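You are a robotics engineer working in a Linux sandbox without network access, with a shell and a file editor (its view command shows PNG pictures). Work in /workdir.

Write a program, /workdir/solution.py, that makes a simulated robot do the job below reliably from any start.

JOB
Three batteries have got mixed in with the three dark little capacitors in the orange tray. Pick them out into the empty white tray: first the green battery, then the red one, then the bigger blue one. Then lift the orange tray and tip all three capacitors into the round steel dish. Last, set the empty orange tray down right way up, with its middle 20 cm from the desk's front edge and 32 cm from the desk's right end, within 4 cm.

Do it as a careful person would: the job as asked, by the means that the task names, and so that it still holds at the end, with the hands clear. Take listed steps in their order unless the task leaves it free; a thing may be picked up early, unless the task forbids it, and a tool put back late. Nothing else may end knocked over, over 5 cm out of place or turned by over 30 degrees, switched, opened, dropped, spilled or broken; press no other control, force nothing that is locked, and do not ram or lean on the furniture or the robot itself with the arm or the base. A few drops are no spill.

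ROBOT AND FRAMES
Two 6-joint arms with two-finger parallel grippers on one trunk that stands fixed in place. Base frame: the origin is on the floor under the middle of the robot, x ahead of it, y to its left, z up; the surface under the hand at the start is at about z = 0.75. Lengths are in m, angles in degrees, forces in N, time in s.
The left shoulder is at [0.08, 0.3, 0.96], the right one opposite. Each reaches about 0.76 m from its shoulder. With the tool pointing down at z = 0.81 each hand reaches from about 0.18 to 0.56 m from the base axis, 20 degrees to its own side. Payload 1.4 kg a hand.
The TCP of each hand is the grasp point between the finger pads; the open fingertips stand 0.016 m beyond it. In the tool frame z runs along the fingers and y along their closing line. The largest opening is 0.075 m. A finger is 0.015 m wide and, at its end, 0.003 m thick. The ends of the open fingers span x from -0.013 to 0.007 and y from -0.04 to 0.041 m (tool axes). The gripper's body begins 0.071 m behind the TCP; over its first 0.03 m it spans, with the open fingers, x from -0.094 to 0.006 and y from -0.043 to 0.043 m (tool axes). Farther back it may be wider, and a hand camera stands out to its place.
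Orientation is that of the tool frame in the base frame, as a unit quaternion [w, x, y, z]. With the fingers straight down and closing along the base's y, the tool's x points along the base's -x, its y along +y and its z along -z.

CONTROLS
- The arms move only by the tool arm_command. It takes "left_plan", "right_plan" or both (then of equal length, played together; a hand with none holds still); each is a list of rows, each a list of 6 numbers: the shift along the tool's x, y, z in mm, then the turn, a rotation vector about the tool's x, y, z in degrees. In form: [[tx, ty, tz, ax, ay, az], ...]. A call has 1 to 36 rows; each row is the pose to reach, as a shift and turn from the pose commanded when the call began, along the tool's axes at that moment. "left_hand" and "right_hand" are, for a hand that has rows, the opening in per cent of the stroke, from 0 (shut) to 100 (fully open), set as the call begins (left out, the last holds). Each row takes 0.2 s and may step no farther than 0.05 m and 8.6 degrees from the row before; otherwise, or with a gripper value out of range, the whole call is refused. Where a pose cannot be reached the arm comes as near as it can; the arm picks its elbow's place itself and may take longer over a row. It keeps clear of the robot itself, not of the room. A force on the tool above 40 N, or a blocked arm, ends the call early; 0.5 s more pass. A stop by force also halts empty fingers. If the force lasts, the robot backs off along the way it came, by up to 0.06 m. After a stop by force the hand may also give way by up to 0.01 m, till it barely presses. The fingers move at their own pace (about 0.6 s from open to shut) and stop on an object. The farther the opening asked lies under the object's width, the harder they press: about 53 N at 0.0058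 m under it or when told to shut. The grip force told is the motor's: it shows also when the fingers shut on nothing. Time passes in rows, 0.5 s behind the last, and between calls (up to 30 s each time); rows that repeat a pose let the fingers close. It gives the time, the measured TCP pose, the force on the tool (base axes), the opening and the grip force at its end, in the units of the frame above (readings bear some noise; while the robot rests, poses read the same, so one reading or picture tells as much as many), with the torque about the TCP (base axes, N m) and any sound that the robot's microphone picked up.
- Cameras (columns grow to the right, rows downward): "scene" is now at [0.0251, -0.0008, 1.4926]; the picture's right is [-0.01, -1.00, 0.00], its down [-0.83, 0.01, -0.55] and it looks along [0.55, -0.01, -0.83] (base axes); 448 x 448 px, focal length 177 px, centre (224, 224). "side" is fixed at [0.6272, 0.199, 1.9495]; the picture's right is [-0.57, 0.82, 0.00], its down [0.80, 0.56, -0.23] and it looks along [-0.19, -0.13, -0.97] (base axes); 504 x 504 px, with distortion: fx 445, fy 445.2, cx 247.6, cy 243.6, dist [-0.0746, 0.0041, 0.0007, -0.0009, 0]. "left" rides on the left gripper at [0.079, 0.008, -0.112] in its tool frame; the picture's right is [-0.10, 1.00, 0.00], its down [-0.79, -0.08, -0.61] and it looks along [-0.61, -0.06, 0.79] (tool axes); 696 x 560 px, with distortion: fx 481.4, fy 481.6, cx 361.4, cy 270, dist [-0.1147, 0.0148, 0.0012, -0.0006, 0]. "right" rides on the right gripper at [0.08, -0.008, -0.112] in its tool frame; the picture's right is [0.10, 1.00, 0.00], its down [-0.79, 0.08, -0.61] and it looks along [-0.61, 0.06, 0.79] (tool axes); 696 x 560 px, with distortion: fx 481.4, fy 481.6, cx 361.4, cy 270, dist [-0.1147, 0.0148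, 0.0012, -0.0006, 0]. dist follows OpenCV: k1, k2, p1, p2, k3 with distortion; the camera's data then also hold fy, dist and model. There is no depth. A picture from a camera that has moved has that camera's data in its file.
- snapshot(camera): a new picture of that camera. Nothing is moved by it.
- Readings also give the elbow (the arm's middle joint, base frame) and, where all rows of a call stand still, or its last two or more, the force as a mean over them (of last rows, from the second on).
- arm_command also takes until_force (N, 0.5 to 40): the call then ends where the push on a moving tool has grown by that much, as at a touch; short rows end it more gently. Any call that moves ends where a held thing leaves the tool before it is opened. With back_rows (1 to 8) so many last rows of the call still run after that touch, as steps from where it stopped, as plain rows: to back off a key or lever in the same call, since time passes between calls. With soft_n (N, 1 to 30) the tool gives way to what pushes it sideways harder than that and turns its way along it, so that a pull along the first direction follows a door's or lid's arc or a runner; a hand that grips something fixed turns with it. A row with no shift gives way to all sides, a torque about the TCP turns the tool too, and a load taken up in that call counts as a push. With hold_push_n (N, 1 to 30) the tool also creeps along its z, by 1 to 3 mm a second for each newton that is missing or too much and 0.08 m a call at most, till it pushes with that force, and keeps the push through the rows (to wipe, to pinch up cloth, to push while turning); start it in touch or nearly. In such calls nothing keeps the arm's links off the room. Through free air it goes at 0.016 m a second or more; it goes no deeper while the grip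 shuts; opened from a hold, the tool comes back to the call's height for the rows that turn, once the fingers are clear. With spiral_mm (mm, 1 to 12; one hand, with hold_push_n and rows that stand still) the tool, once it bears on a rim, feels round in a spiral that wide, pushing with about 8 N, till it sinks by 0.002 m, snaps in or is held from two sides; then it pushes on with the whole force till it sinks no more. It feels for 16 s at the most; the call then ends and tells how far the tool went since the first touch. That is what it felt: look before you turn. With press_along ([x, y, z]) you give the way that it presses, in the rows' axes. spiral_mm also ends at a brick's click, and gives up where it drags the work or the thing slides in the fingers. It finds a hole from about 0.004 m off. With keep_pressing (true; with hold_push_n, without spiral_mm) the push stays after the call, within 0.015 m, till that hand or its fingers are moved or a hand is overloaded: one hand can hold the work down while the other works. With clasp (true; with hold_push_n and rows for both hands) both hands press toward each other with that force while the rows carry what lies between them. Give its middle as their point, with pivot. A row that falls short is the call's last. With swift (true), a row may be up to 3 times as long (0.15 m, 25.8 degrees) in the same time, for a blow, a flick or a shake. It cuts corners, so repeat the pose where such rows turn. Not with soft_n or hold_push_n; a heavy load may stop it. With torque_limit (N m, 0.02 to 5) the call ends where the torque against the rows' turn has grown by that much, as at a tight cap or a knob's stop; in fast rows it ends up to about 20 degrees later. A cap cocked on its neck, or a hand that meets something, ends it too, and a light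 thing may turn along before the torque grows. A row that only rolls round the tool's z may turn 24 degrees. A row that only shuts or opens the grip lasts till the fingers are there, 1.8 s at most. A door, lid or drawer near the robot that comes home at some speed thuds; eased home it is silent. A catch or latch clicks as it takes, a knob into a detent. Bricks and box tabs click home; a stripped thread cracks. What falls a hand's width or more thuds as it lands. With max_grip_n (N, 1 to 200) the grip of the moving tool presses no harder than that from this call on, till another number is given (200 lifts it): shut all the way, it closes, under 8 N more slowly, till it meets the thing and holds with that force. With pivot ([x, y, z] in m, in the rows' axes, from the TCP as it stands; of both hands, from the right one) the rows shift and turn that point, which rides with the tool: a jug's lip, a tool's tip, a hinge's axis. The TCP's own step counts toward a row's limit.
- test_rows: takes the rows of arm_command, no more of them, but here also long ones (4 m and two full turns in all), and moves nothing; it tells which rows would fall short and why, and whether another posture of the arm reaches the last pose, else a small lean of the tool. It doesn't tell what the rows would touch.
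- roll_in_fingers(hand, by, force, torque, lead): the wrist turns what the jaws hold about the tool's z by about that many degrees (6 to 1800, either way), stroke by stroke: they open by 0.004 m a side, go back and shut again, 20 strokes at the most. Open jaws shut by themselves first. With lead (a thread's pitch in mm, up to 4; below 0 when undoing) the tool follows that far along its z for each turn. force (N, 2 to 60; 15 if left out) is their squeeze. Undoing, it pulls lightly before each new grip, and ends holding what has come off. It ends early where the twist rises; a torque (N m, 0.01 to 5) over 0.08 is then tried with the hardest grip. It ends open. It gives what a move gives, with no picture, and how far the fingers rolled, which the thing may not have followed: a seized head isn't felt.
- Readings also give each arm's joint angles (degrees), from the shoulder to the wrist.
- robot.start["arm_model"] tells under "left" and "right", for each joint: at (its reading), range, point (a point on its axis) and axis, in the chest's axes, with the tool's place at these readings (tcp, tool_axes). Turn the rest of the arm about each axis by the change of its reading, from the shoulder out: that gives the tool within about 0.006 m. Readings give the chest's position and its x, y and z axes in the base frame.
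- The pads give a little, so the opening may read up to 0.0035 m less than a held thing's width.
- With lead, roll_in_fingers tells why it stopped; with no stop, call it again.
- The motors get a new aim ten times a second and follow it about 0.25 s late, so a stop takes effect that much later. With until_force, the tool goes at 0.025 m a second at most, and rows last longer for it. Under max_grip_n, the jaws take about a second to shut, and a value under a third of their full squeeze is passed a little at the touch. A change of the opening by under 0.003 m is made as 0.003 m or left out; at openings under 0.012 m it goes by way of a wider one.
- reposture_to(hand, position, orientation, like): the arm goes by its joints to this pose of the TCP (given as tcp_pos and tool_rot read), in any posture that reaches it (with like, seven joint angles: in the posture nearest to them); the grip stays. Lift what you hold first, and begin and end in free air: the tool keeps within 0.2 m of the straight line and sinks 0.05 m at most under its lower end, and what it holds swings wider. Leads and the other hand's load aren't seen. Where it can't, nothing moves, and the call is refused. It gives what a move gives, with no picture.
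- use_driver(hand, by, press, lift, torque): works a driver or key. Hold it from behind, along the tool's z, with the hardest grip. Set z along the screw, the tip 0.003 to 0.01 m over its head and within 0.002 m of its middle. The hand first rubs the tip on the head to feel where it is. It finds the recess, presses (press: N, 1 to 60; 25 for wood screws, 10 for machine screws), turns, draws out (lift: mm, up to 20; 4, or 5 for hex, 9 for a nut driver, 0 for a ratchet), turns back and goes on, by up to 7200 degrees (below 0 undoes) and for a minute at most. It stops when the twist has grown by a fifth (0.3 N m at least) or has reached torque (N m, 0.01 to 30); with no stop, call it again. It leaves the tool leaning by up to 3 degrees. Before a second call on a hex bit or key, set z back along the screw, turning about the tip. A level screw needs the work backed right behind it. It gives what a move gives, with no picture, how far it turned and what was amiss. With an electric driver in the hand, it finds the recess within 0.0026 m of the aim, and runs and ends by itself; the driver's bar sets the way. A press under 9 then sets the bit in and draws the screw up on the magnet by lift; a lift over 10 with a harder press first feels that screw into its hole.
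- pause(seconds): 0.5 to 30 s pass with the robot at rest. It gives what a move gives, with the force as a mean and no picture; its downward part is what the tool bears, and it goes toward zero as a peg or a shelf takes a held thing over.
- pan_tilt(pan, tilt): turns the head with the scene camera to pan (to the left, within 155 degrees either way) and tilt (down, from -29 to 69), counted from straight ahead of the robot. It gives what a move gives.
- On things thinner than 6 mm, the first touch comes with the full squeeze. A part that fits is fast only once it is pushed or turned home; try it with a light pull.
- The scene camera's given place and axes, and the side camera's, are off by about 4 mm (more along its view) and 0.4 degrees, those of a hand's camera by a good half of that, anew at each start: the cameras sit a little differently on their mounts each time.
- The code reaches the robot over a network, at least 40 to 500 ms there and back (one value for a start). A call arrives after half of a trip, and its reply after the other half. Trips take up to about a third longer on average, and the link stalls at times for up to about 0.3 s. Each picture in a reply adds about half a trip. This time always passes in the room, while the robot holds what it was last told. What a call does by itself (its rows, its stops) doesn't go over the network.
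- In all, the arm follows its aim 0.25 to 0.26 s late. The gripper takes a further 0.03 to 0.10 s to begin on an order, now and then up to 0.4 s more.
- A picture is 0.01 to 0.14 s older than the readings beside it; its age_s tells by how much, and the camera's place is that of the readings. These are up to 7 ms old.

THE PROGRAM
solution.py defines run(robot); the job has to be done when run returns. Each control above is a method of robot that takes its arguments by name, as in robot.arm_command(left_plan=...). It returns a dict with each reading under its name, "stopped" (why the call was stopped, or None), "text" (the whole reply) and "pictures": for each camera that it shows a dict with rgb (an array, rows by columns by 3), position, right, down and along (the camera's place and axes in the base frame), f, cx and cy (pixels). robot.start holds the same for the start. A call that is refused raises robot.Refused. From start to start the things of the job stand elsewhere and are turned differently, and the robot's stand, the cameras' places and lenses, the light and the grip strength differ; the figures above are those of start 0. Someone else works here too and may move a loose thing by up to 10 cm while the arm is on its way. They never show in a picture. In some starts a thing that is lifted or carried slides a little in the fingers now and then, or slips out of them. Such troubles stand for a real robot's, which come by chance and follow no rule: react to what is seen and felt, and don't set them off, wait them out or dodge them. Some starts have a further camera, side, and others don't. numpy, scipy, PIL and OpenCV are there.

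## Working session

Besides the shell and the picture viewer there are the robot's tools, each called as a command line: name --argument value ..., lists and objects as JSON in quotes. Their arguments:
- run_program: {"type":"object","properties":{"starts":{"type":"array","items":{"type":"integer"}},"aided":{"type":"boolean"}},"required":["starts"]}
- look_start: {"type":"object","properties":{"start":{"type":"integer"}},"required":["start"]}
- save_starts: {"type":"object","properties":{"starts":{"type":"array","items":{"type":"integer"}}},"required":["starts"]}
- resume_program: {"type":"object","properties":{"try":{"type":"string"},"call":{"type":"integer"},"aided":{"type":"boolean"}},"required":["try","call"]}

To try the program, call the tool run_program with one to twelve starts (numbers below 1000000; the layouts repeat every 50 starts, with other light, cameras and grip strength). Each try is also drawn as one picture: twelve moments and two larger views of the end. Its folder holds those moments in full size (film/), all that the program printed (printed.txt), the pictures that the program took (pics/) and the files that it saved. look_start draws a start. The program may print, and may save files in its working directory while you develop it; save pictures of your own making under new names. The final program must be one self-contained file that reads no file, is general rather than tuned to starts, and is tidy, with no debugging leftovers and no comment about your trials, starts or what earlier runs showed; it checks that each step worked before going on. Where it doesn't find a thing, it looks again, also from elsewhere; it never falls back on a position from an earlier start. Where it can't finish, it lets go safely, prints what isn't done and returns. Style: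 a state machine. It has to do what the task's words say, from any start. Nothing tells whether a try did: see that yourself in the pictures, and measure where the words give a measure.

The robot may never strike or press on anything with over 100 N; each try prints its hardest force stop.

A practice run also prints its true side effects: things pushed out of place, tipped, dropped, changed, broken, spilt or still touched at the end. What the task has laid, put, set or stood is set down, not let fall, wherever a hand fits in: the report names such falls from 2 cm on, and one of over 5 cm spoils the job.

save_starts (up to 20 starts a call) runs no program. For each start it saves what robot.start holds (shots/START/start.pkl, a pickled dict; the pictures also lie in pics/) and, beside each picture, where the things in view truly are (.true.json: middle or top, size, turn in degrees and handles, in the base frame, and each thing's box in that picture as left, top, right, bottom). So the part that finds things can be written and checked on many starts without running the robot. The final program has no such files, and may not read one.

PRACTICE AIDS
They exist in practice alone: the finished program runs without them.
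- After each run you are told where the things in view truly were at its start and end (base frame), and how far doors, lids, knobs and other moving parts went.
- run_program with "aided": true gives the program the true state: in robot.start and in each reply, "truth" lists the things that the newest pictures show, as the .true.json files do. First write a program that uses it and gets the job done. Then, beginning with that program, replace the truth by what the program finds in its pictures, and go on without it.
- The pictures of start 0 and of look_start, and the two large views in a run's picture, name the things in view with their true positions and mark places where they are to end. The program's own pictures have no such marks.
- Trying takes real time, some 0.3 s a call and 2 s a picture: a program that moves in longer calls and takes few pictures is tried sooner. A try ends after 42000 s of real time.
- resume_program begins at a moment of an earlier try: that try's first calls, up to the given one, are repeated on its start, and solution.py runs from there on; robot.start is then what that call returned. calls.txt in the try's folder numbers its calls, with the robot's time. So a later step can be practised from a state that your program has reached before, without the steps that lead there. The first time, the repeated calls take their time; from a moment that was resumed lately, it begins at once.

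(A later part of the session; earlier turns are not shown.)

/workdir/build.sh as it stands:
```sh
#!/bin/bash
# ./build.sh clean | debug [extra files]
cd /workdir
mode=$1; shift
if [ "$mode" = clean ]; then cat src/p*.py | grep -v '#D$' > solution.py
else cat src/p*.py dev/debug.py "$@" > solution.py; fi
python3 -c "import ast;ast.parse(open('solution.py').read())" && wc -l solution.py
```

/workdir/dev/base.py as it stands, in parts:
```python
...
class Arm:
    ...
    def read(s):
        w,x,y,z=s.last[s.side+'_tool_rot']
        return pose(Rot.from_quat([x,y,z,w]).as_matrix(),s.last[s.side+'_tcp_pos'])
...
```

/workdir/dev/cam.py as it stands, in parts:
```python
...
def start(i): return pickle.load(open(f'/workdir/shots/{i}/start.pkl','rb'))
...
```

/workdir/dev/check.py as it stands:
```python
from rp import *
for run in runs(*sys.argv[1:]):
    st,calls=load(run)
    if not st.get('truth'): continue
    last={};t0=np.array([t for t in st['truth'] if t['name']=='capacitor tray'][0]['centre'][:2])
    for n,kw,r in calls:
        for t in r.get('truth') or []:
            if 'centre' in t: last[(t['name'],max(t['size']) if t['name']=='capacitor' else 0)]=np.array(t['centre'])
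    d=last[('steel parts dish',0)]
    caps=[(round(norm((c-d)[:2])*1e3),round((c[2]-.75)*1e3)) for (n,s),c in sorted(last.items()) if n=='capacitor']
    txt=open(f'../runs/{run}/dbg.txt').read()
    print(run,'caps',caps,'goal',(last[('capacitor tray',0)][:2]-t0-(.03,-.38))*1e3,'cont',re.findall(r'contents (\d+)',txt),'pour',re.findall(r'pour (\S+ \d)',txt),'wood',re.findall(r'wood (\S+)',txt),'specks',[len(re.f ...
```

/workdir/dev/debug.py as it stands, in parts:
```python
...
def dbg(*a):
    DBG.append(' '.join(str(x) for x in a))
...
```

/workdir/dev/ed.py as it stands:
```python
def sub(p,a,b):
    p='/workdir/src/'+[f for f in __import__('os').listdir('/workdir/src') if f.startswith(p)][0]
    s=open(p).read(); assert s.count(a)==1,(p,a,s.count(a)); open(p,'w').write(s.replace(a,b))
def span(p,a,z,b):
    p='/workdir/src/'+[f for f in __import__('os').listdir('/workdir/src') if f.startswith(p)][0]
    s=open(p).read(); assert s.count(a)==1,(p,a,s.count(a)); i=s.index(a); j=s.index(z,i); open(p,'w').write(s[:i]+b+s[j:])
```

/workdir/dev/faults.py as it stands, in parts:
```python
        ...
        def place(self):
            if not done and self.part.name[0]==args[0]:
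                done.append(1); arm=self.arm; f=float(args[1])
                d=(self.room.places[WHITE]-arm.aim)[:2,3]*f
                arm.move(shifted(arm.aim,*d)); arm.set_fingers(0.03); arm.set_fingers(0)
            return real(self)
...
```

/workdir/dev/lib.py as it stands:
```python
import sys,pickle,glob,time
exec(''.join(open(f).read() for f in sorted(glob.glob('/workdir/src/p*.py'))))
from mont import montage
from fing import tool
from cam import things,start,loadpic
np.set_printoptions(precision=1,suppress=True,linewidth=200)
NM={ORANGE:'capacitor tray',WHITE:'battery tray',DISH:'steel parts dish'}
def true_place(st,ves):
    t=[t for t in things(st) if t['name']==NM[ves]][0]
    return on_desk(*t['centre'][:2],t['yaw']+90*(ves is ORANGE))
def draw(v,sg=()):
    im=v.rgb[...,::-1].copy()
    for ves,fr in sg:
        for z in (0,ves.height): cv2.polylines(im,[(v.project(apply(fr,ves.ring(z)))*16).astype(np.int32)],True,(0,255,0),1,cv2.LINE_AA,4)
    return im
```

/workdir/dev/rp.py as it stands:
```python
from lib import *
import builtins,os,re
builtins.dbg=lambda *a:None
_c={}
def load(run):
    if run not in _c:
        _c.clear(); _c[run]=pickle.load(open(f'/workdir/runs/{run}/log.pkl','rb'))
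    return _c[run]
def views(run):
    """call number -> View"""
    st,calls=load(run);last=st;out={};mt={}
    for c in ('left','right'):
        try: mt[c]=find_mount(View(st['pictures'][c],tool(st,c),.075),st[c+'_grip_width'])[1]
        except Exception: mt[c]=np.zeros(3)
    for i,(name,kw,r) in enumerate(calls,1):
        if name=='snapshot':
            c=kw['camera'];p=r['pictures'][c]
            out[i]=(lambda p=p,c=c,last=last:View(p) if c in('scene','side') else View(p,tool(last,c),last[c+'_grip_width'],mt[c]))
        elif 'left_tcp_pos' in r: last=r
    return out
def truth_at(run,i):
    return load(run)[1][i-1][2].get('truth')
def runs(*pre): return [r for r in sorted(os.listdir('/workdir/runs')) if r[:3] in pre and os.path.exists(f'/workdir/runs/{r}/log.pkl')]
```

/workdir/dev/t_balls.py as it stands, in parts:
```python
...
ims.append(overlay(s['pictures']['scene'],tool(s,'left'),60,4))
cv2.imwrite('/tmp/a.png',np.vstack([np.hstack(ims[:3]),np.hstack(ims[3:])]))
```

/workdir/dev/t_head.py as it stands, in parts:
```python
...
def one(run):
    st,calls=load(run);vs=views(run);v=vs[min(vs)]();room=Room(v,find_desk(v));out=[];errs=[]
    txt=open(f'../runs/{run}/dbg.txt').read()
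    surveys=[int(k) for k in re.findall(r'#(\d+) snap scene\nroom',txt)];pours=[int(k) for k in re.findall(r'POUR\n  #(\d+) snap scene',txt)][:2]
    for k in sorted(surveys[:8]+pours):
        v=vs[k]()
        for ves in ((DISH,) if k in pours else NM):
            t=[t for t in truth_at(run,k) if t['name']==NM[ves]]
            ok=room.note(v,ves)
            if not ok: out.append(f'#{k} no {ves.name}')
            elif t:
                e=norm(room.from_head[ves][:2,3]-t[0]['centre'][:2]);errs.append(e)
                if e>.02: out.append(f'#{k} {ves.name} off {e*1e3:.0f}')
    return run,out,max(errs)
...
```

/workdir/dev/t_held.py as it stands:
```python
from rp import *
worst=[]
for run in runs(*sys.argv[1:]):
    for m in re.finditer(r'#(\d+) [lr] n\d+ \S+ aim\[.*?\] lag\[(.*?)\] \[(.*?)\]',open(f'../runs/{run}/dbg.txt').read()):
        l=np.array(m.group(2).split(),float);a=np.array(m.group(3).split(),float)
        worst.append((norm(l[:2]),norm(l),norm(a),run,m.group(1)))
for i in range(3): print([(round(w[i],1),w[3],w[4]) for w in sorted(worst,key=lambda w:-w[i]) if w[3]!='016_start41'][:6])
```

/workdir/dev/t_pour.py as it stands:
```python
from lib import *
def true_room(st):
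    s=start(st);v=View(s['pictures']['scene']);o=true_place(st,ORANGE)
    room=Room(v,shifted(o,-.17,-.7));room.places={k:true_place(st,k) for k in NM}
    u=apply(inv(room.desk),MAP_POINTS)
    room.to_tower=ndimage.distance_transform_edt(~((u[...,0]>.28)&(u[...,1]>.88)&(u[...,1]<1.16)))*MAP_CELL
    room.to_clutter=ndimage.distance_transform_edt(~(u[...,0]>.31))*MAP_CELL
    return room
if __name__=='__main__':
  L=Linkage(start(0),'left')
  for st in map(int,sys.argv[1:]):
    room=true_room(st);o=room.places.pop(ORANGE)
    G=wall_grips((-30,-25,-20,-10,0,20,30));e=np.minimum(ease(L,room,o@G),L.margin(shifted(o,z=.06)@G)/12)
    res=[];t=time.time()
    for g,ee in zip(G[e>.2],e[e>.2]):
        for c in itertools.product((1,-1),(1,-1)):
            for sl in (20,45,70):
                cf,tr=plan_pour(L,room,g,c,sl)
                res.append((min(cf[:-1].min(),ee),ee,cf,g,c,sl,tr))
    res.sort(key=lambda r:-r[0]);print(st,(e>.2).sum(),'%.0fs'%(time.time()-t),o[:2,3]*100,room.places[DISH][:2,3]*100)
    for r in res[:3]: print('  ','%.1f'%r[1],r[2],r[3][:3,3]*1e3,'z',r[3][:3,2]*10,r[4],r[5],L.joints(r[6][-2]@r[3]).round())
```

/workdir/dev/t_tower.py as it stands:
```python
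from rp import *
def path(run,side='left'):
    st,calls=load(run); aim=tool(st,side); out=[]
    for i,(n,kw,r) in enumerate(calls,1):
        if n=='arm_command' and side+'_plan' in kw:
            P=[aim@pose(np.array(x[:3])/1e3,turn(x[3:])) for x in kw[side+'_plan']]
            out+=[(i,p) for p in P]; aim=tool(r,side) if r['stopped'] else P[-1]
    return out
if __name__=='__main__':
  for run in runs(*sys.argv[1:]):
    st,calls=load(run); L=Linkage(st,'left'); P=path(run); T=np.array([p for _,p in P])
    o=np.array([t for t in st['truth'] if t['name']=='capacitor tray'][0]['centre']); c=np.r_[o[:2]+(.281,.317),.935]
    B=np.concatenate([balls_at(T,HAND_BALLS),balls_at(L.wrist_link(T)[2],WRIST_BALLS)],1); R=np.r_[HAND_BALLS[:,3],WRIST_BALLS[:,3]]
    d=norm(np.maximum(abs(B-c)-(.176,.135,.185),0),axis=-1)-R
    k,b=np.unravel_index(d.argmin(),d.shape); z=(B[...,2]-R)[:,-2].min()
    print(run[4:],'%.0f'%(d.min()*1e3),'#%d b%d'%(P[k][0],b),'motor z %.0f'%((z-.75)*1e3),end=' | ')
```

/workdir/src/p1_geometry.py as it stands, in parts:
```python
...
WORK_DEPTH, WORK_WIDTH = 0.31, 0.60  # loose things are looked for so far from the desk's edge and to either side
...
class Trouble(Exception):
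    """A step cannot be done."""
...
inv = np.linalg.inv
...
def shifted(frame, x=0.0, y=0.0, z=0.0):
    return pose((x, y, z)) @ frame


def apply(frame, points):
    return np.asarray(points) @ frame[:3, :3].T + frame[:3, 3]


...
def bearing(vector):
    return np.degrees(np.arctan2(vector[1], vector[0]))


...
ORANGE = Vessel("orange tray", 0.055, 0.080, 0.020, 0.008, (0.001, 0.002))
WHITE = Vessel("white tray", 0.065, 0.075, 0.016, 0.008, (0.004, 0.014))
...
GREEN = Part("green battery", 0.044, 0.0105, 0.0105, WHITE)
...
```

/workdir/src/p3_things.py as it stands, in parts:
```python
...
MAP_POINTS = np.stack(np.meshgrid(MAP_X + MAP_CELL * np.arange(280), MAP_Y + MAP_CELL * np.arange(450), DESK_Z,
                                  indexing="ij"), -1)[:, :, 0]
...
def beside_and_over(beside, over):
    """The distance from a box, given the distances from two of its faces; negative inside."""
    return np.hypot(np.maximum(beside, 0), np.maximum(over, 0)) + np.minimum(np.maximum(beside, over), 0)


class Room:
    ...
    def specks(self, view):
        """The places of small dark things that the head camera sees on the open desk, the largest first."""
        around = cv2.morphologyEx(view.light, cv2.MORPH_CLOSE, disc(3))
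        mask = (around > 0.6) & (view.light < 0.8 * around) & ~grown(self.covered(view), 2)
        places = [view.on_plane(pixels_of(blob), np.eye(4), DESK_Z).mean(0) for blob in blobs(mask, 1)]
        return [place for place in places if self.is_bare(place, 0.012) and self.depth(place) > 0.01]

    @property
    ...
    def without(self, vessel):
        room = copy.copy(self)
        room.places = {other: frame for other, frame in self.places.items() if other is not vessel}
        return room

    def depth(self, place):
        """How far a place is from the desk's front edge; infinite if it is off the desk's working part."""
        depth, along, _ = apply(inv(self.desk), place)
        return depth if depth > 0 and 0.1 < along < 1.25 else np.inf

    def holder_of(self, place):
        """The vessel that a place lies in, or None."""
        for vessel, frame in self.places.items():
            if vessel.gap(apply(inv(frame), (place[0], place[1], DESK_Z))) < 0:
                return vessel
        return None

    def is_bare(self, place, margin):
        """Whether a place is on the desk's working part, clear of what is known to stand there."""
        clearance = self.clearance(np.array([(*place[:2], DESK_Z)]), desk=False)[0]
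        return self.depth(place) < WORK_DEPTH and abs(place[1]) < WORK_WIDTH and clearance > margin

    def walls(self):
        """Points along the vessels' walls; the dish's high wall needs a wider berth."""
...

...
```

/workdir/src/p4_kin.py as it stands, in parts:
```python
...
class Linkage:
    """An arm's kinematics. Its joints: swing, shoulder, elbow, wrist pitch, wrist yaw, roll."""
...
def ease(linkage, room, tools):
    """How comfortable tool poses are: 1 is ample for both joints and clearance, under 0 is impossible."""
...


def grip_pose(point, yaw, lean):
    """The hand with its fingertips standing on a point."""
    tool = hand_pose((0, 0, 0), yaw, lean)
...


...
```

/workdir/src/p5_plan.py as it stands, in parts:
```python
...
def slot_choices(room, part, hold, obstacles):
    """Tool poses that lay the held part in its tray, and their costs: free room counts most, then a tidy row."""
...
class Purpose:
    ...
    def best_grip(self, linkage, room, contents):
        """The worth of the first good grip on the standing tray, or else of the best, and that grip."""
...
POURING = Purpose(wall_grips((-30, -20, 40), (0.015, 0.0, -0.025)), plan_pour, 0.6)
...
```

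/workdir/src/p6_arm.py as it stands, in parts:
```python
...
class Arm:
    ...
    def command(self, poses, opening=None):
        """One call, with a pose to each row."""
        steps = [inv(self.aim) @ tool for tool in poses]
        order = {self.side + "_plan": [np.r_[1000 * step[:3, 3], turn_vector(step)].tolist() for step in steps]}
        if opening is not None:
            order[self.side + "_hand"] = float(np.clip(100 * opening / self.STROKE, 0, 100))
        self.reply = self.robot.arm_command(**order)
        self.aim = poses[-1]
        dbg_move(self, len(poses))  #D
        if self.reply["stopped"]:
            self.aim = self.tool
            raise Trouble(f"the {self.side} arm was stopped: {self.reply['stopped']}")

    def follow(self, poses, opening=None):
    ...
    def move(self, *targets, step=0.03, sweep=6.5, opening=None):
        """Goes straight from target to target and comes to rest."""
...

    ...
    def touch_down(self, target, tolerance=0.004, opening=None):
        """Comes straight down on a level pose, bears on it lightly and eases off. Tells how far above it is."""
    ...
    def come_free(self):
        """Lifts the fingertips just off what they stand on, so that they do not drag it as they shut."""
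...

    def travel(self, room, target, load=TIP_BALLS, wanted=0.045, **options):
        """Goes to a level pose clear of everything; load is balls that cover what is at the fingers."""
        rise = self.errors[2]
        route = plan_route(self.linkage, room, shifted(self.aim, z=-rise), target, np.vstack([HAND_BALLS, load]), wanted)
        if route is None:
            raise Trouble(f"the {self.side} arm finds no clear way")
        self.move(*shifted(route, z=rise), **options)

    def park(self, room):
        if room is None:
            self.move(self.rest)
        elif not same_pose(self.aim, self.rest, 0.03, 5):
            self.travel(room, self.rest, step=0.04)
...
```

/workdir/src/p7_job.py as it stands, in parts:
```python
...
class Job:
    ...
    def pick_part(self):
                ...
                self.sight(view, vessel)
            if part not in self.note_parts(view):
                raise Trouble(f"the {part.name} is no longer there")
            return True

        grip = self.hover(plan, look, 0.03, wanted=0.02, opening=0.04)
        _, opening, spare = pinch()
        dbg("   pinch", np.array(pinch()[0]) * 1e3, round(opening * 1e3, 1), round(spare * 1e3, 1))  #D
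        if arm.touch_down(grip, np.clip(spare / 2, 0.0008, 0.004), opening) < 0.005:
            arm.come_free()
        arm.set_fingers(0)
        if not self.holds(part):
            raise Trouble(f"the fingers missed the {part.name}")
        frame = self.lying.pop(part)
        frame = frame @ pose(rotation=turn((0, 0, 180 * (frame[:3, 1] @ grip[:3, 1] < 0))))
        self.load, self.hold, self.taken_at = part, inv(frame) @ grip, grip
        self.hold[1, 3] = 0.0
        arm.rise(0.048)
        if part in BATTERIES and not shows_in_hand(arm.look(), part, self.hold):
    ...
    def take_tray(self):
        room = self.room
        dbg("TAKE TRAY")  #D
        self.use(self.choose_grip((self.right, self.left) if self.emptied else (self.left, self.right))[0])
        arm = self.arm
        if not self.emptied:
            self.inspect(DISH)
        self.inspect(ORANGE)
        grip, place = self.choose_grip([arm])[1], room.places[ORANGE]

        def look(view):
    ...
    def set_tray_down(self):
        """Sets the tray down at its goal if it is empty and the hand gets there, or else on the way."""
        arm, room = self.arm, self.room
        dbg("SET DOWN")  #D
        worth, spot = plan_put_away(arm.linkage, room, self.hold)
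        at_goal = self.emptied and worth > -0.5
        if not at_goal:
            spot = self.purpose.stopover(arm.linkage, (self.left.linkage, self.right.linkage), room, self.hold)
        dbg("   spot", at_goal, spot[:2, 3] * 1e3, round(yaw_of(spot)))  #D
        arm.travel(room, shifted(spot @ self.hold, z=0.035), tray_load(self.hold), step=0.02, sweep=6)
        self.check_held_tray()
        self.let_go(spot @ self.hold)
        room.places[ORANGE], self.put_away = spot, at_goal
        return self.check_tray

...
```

```bash
cd /workdir/dev && cat > /tmp/v.py <<'EOF'
from t_tower import *
run='020_start43';st,calls=load(run);P=path(run)
txt=open(f'../runs/{run}/dbg.txt').read();print('\n'.join(l[:170] for l in txt[txt.index('TAKE TRAY'):txt.index('SET DOWN')].split('\n')[8:]))
for k in (74,76,85,86,89,92):
    print(k,[(np.array(t['centre'])*1e3,t['tilt']) for t in truth_at(run,k) or [] if t['name'].startswith('capacitor')])
vs=views(run);ks=[k for k in vs if 60<k<90];print(ks)
ims=[cv2.resize(vs[k]().rgb[...,::-1] if vs[k]().tool is not None else vs[k]().rgb[130:270,130:304,::-1],(522,420)) for k in ks[-6:]]
cv2.imwrite('/tmp/a.png',np.vstack([np.hstack(ims[:3]),np.hstack(ims[3:])]))
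EOF
./py /tmp/v.py
```

```text
   grip left 0.8 (array([-53.5,  19.3,  22.9]), array([-0. , -5. , -8.7]))
  #76 l n19 t103.0 aim[418.8 168.8 807.6] lag[ 2.4 -1.1  4.9] [ 0.3 -0.8 -0.5] w26.4 F[-0.5 -0.4  1.6] m22 
  #77 snap left
   sight orange tray [472.4 153.7] yaw 3.6 s1.00 d1.1 e[-1.2  1.1  0.5] TRUE [469. 150. 760.] -90.0 0
  #78 l n4 t104.9 aim[417.1 168.7 788.4] lag[ 0.7 -0.2  3.4] [ 0.4 -0.6 -0.3] w26.4 F[-0.1  0.   2.4] m22 
  #79 l n6 t106.7 aim[416.3 169.  763.4] lag[ 2.1 -2.9  9.7] [-0.2 -1.  -0.3] w26.4 F[-2.1 -0.4  3.7] m22 
   miss [ 1.3 -2.6 -0.3]
  #80 l n2 t107.6 aim[416.3 169.  775.1] lag[ 0.8 -2.8 -1.3] [-0.2 -0.7 -0.3] w26.4 F[ 2.2 -0.1 -2. ] m22 
  #81 l n2 t108.6 aim[416.3 169.  777.1] lag[-0.7 -2.7 -3.3] [-0.2 -0.3 -0.3] w26.4 F[ 2.   0.5 -2.4] m22 
  #82 l n2 t109.6 aim[416.3 169.  779.1] lag[-1.8 -2.2 -4.2] [-0.2  0.3 -0.3] w26.4 F[ 2.2  0.6 -2.7] m22 
  #83 l n4 t111.2 aim[416.3 169.  779.1] lag[-2.  -1.7 -3.4] [-0.2  0.4 -0.3] w2.3 F[-1.6 -1.9 -0.2] m22 
  #84 l n5 t112.8 aim[416.3 169.  829.1] lag[-6.  -0.3 -7.6] [ 0.3  1.6 -0.2] w2.3 F[-0.3  0.  -2.2] m22 
  #85 snap left
   held 0.97 [-1.4  0.5  2. ] [-0.  -0.9 -0.1]
POUR
  #86 snap scene
   dish wood 0.0
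   pour 0.8 6
  #87 l n36 t121.5 aim[514.4 -42.3 919.5] lag[-0.6  8.1 -3.7] [1.2 1.  0.8] w2.3 F[-0.2  0.7  0.2] m47 
  #88 l n2 t122.5 aim[514.4 -42.3 904.5] lag[2.1 6.1 2.2] [0.7 0.2 0.8] w2.3 F[0.1 1.1 1. ] m49 
  #89 snap scene
   dish wood 0.0
  #90 l n26 t128.5 aim[500.4  -4.2 875. ] lag[ 1.7 -0.8  1.4] [ 0.1 -0.2  0.1] w2.3 F[-0.9  0.3  0.8] m20 
  #91 l n10 t131.1 aim[500.4  -4.2 875. ] lag[-0.4 -0.5 -1.3] [0.3 0.5 0.2] w2.3 F[-1.3  0.4  0.9] m20 
  #92 snap scene
    TRUE capacitor tray [455. -34. 875.] -108.0 119
    TRUE capacitor [468. -24. 769.] -78.0 135
    TRUE capacitor [525. 152. 765.] 117.0 90
    TRUE capacitor [483. -29. 770.] -83.0 135
  #93 l n9 t133.6 aim[514.4 -42.3 919. ] lag[0.  2.9 3.4] [ 0.  -0.7 -0.3] w2.3 F[-1.1  2.1  0.3] m47 

74 [(array([469., 150., 760.]), 0), (array([504., 199., 759.]), 0), (array([507., 159., 758.]), 0), (array([504., 114., 760.]), 0)]
76 [(array([469., 150., 760.]), 0), (array([504., 199., 759.]), 0), (array([507., 159., 758.]), 0), (array([504., 114., 760.]), 0)]
85 [(array([461., 149., 803.]), 3), (array([496., 199., 801.]), 3), (array([499., 159., 800.]), 3), (array([495., 114., 802.]), 3)]
86 [(array([461., 149., 803.]), 3), (array([496., 199., 801.]), 3), (array([499., 159., 800.]), 3), (array([496., 114., 802.]), 3)]
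89 [(array([484., -77., 897.]), 78), (array([518., -49., 882.]), 78), (array([506., -51., 850.]), 78), (array([498., -49., 833.]), 79)]
92 [(array([455., -34., 875.]), 119), (array([468., -24., 769.]), 135), (array([525., 152., 765.]), 90), (array([483., -29., 770.]), 135)]
[63, 65, 71, 73, 75, 77, 85, 86, 89]
```

```bash
cd /workdir/dev && cat > /tmp/v.py <<'EOF'
from t_tower import *
run='020_start43';vs=views(run);txt=open(f'../runs/{run}/dbg.txt').read()
ks=[int(k) for k in re.findall(r'PICK spilt.*\n.*\n  #(\d+) snap',txt)];ims=[]
for k in ks:
    print(k,[(np.array(t['centre'])*1e3,t['yaw'],t['tilt']) for t in truth_at(run,k) if t['name']=='capacitor' and max(t['size'])<.032],re.search(rf'#{k} snap left\n(?:.*\n){{2}}(.*?)TRUE',txt).group(1))
    ims.append(vs[k]().rgb[120:400,200:540,::-1])
cv2.imwrite('/tmp/a.png',np.hstack(ims))
i=txt.index(f'#{ks[1]} snap');print('\n'.join(l[:120] for l in txt[i:].split('\n')[4:13]))
i=txt.index(f'#{ks[2]} snap');print('\n'.join(l[:120] for l in txt[i:].split('\n')[4:16]))
i=txt.index(f'#{ks[3]} snap');print('\n'.join(l[:120] for l in txt[i:].split('\n')[4:16]))
EOF
./py /tmp/v.py
```

```text
112 [(array([525., 152., 765.]), 117.0, 90)]    parts s[524.  150.6]170 
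134 [(array([552., 163., 754.]), -158.0, 135)]    parts s[541.8 158. ]172 
154 [(array([556., 156., 754.]), -176.0, 180)]    parts s[545.6 155.3]161 
178 [(array([556., 141., 754.]), 170.0, 45)]    parts s[549.1 140.8]164 
   pinch [0. 0. 0.] 28.0 8.0
  #135 l n4 t208.0 aim[535.7 157.8 784.1] lag[ 1.7 -2.   7.2] [ 0.1 -0.7  0.2] w28.1 F[ 0.7 -0.4  1.5] m48 
  #136 l n6 t209.8 aim[533.9 159.7 756.8] lag[ 1.4 -2.  11.7] [ 0.2 -0.5 -0. ] w28.1 F[-7.2  1.6  3.7] m49 
   miss [-0.4 -0.1 -0.6]
  #137 l n2 t210.8 aim[533.9 159.7 770.5] lag[ 1.1 -1.4 -1.1] [ 0.2 -0.2  0.1] w28.1 F[-2.7  1.  -0.9] m49 
  #138 l n2 t211.8 aim[533.9 159.7 772.5] lag[-0.7 -0.7 -3.1] [ 0.4  0.2 -0. ] w28.1 F[-4.2  0.1 -0.5] m48 
  #139 l n2 t212.7 aim[533.9 159.7 774.5] lag[-0.2 -0.9 -3.2] [ 0.4  0.2 -0. ] w28.1 F[-2.2 -0.5 -0.8] m48 
  #140 l n4 t214.5 aim[533.9 159.7 774.5] lag[ 0.8 -0.8  1.2] [0.1 0.2 0.1] w0.0 F[-1.5  0.4  0.5] m48 
TROUBLE Trouble('the fingers missed the spilt capacitor') 
   pinch [0. 0. 0.] 28.0 8.0
  #155 l n5 t241.4 aim[539.7 156.1 783.9] lag[ 3.1 -2.8  9.5] [-0.1 -1.   0.1] w27.8 F[ 0.2 -0.6  2. ] m46 
  #156 l n2 t242.4 aim[536.5 158.9 783.9] lag[ 1.6 -2.8  6.5] [ 0.2 -0.7 -0.1] w27.8 F[-5.1  1.4  1.1] m46 
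  #157 l n6 t244.2 aim[538.1 158.9 757.4] lag[ 3.9 -3.5 11.1] [ 0.  -0.7 -0.1] w27.8 F[-2.4  1.1  3.1] m47 
   miss [ 2.3 -0.7 -0.4]
  #158 l n2 t245.1 aim[538.1 158.9 770.5] lag[ 3.9 -3.4 -0.9] [-0.1 -0.7 -0.1] w27.8 F[ 1.  -1.1 -1.1] m47 
  #159 l n2 t246.1 aim[538.1 158.9 772.5] lag[ 3.6 -3.2 -2.9] [ 0.  -0.6 -0.1] w27.8 F[ 2.4 -1.5 -1.1] m47 
  #160 l n2 t247.1 aim[538.1 158.9 774.5] lag[ 3.  -3.  -4.7] [ 0.  -0.7  0. ] w27.8 F[ 2.3 -0.7 -1.6] m47 
  #161 l n2 t248.1 aim[538.1 158.9 776.5] lag[ 1.3 -2.6 -6.8] [ 0.1 -0.2 -0.1] w27.8 F[ 2.1 -2.  -1.4] m46 
  #162 l n2 t249.0 aim[538.1 158.9 778.5] lag[-1.2 -1.6 -8.5] [ 0.3  0.4 -0.1] w27.8 F[ 2.4 -2.4 -3. ] m46 
  #163 l n2 t250.0 aim[538.1 158.9 780.5] lag[-2.4 -1.4 -9.1] [ 0.4  0.8 -0.1] w27.8 F[-0.6  0.2 -0.7] m46 
  #164 l n4 t251.6 aim[538.1 158.9 780.5] lag[-0.6 -2.3 -4.9] [ 0.1  0.6 -0.2] w0.0 F[ 1.  -1.2 -1.2] m46 
   pinch [0. 0. 0.] 28.0 8.0
  #179 l n4 t278.7 aim[543.1 141.4 784.1] lag[ 3.1 -3.7  7. ] [-0.  -0.8  0.2] w27.5 F[0.1 0.1 1.4] m43 
  #180 l n2 t279.7 aim[540.1 145.  784.1] lag[ 2.  -3.1  3.4] [-0.  -0.7  0.1] w27.5 F[ 3.6 -2.2  0.9] m43 
  #181 l n6 t281.4 aim[541.1 144.5 759.1] lag[ 3.  -2.9  9.8] [-0.1 -0.8  0.1] w27.5 F[-4.   1.2  3.7] m44 
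   miss [ 1.   0.2 -0.2]
  #182 l n2 t282.4 aim[541.1 144.5 770.9] lag[ 3.1 -2.4 -1.3] [-0.1 -0.6  0. ] w27.5 F[ 0.5 -1.6 -1.4] m44 
  #183 l n2 t283.4 aim[541.1 144.5 772.9] lag[ 2.7 -2.2 -3.2] [-0.  -0.5  0. ] w27.5 F[ 1.3 -1.6 -0.8] m44 
  #184 l n2 t284.4 aim[541.1 144.5 774.9] lag[ 0.2 -1.5 -5.2] [0.1 0.  0. ] w27.5 F[-1.  -0.1 -0.8] m44 
  #185 l n2 t285.4 aim[541.1 144.5 776.9] lag[-1.  -0.6 -7. ] [0.2 0.5 0.1] w27.5 F[-0.7 -1.2 -1.9] m43 
  #186 l n2 t286.4 aim[541.1 144.5 778.9] lag[-1.8 -0.1 -9.1] [0.3 0.6 0. ] w27.5 F[ 0.4 -1.2 -1.7] m43 
  #187 l n2 t287.3 aim[541.1 144.5 780.9] lag[-3.1  0.1 -9.8] [0.3 1.  0.1] w27.5 F[ 1.9 -0.6 -1.5] m43 
  #188 l n4 t288.9 aim[541.1 144.5 780.9] lag[-3.  -0.1 -9.6] [0.3 0.8 0. ] w6.1 F[ 2.6 -1.4  0. ] m43 
```

```bash
cd /workdir/dev && cat > /tmp/e.py <<'EOF'
from ed import *
sub('p7','''        if arm.touch_down(grip, np.clip(spare / 2, 0.0008, 0.004), opening) < 0.005:
            arm.come_free()
''','''        height = arm.touch_down(grip, np.clip(spare / 2, 0.0008, 0.004), opening)
        if height < 0.005 and room.holder_of(grip[:3, 3]):
            arm.come_free()
''')
sub('p3','self.is_bare(place, 0.012) and self.depth(place) > 0.01]','self.is_bare(place, 0.012) and self.depth(place) > 0.01\n                and abs(place[1]) < WORK_WIDTH - 0.1]')
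sub('p6','''            raise Trouble(f"the {self.side} arm was stopped: {self.reply['stopped']}")
''','''            kind = Trouble if "left the tool" in self.reply["stopped"] else Bump
            raise kind(f"the {self.side} arm was {self.reply['stopped']}")
''')
sub('p6','''        self.move(*shifted(route, z=rise), **options)
''','''        try:
            self.move(*shifted(route, z=rise), **options)
        except Bump:
            room.to_tower -= 0.015
            raise
''')
EOF
./py /tmp/e.py; cat > t_plan.py <<'EOF'
from t_pour import *
from multiprocessing import Pool
def one(st):
    s=start(st);L=Linkage(s,'left');R=Linkage(s,'right')
    room=true_room(st);u=apply(inv(room.desk),MAP_POINTS)
    room.to_tower=beside_and_over(.275-u[...,0],.882-u[...,1])-float(sys.argv[1])
    w,g=POURING.best_grip(L,room,np.empty((0,3)));around=room.without(ORANGE)
    if g is None: return f'{st} NO GRIP'
    leans=np.arange(0,51,5);bat=room.places[ORANGE][:3,3]+(-.015,.04,.004)
    comfort=ease(L,room,np.array([grip_pose(bat,0,l) for l in leans]))
    cramped=np.clip(1-ease(L,room,np.array([grip_pose(room.places[WHITE][:3,3]+(0,0,.045),0,l) for l in leans])),0,1)
    lean=leans[np.where(comfort<.1,-9,np.minimum(comfort,1)-abs(leans-20)/60-.6*cramped).argmax()]
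    hold=grip_pose((0,0,0),0,lean);tools,c=slot_choices(room,GREEN,hold,room.walls());e=ease(L,room,tools)
    k=np.where(e<.1,-9,np.minimum(e,1)-c).argmax();up=ease(L,room,shifted(tools[k],z=.042))
    if w>.7 and e[k]>.9 and up>.9 and lean==20: return ''
    return f'{st}: p{w:.2f} lean{lean} e{e[k]:.1f} up{up:.1f} yaw{bearing(tools[k][:3,1])-90:.0f} s{(e>.5).mean():.2f} | '
if __name__=='__main__':
    with Pool(2) as p: print(*p.map(one,range(50)),sep='')
EOF
./py t_plan.py .019; ./py t_plan.py .032
```

```text
2: p0.80 lean25 e2.1 up2.1 yaw0 s0.51 | 3: p0.80 lean25 e1.9 up1.9 yaw0 s0.48 | 4: p0.80 lean25 e2.0 up2.0 yaw0 s0.51 | 5: p0.80 lean25 e1.8 up1.8 yaw0 s0.47 | 9: p0.80 lean25 e1.9 up1.9 yaw0 s0.46 | 13: p0.80 lean25 e2.0 up2.0 yaw0 s0.47 | 17: p0.80 lean25 e2.1 up2.1 yaw0 s0.56 | 25: p0.80 lean25 e2.0 up2.0 yaw0 s0.49 | 29: p0.80 lean25 e1.8 up1.8 yaw0 s0.46 | 31: p0.80 lean25 e1.6 up1.6 yaw0 s0.55 | 34: p0.80 lean25 e2.0 up2.0 yaw0 s0.49 | 38: p0.80 lean25 e1.3 up1.3 yaw0 s0.34 | 40: p0.80 lean25 e1.7 up1.7 yaw0 s0.44 | 41: p0.80 lean25 e2.1 up2.1 yaw0 s0.47 | 45: p0.80 lean30 e1.6 up1.6 yaw0 s0.32 | 46: p0.80 lean25 e2.1 up2.1 yaw0 s0.46 | 49: p0.80 lean25 e2.4 up2.4 yaw0 s0.59 | 
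0: p0.80 lean25 e1.7 up1.7 yaw0 s0.47 | 1: p0.80 lean25 e1.8 up1.8 yaw0 s0.61 | 2: p0.80 lean30 e2.2 up2.2 yaw0 s0.46 | 3: p0.80 lean30 e2.0 up2.0 yaw0 s0.43 | 4: p0.80 lean25 e1.3 up1.3 yaw0 s0.35 | 5: p0.80 lean30 e2.1 up2.1 yaw0 s0.43 | 6: p0.71 lean25 e2.2 up2.2 yaw0 s0.56 | 7: p0.80 lean25 e2.0 up2.0 yaw0 s0.46 | 8: p0.80 lean25 e2.2 up2.2 yaw0 s0.53 | 9: p0.80 lean30 e2.0 up2.0 yaw0 s0.39 | 10: p0.80 lean25 e1.9 up1.9 yaw0 s0.49 | 13: p0.80 lean30 e2.1 up2.1 yaw0 s0.45 | 14: p0.80 lean25 e1.5 up1.5 yaw0 s0.49 | 15: p0.80 lean25 e2.2 up2.2 yaw0 s0.52 | 17: p0.80 lean30 e2.2 up2.2 yaw0 s0.52 | 19: p0.80 lean25 e2.1 up2.1 yaw0 s0.68 | 20: p0.80 lean25 e1.5 up1.5 yaw0 s0.51 | 22: p0.80 lean25 e2.1 up2.1 yaw0 s0.52 | 23: p0.80 lean25 e2.0 up2.0 yaw0 s0.51 | 24: p0.80 lean25 e2.1 up2.1 yaw0 s0.62 | 25: p0.80 lean30 e2.1 up2.1 yaw0 s0.44 | 27: p0.80 lean25 e1.6 up1.6 yaw0 s0.60 | 28: p0.80 lean25 e1.9 up1.9 yaw0 s0.51 | 29: p0.80 lean30 e1.9 up1.9 yaw0 s0.37 | 30: p0.80 lean25 e1.7 up1.7 yaw0 s0.47 | 31: p0.80 lean25 e1.5 up1.5 yaw0 s0.36 | 33: p0.80 lean25 e2.1 up2.1 yaw0 s0.59 | 34: p0.80 lean30 e2.1 up2.1 yaw0 s0.44 | 35: p0.80 lean25 e2.2 up2.2 yaw0 s0.62 | 36: p0.80 lean25 e2.1 up2.1 yaw0 s0.55 | 37: p0.80 lean25 e1.7 up1.7 yaw0 s0.47 | 38: p0.80 lean30 e1.6 up1.6 yaw0 s0.33 | 39: p0.80 lean25 e1.6 up1.6 yaw0 s0.38 | 40: p0.80 lean30 e1.8 up1.8 yaw0 s0.40 | 41: p0.80 lean30 e2.2 up2.2 yaw0 s0.45 | 42: p0.80 lean25 e1.5 up1.5 yaw0 s0.53 | 43: p0.80 lean25 e1.8 up1.8 yaw0 s0.47 | 44: p0.80 lean25 e1.7 up1.7 yaw0 s0.63 | 45: p0.80 lean35 e1.5 up1.5 yaw0 s0.28 | 46: p0.80 lean30 e2.0 up2.0 yaw0 s0.44 | 48: p0.80 lean25 e1.8 up1.8 yaw0 s0.49 | 49: p0.80 lean25 e1.7 up1.7 yaw0 s0.42 | 
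```

```bash
cd /workdir && ./build.sh debug && cat > dev/rep.sh <<'EOF'
#!/bin/bash
cd /workdir; dev/py check.py $1 | sed 's/ wood.*specks/ specks/' | cut -c5-140; dev/py t_tower.py $1 | sed 's/ b[0-9]* motor z [0-9]*//g'; echo; dev/py t_held.py $1 | head -1 | sed 's/np.float64//g'
EOF
chmod +x dev/rep.sh
```

```text
1627 solution.py
```

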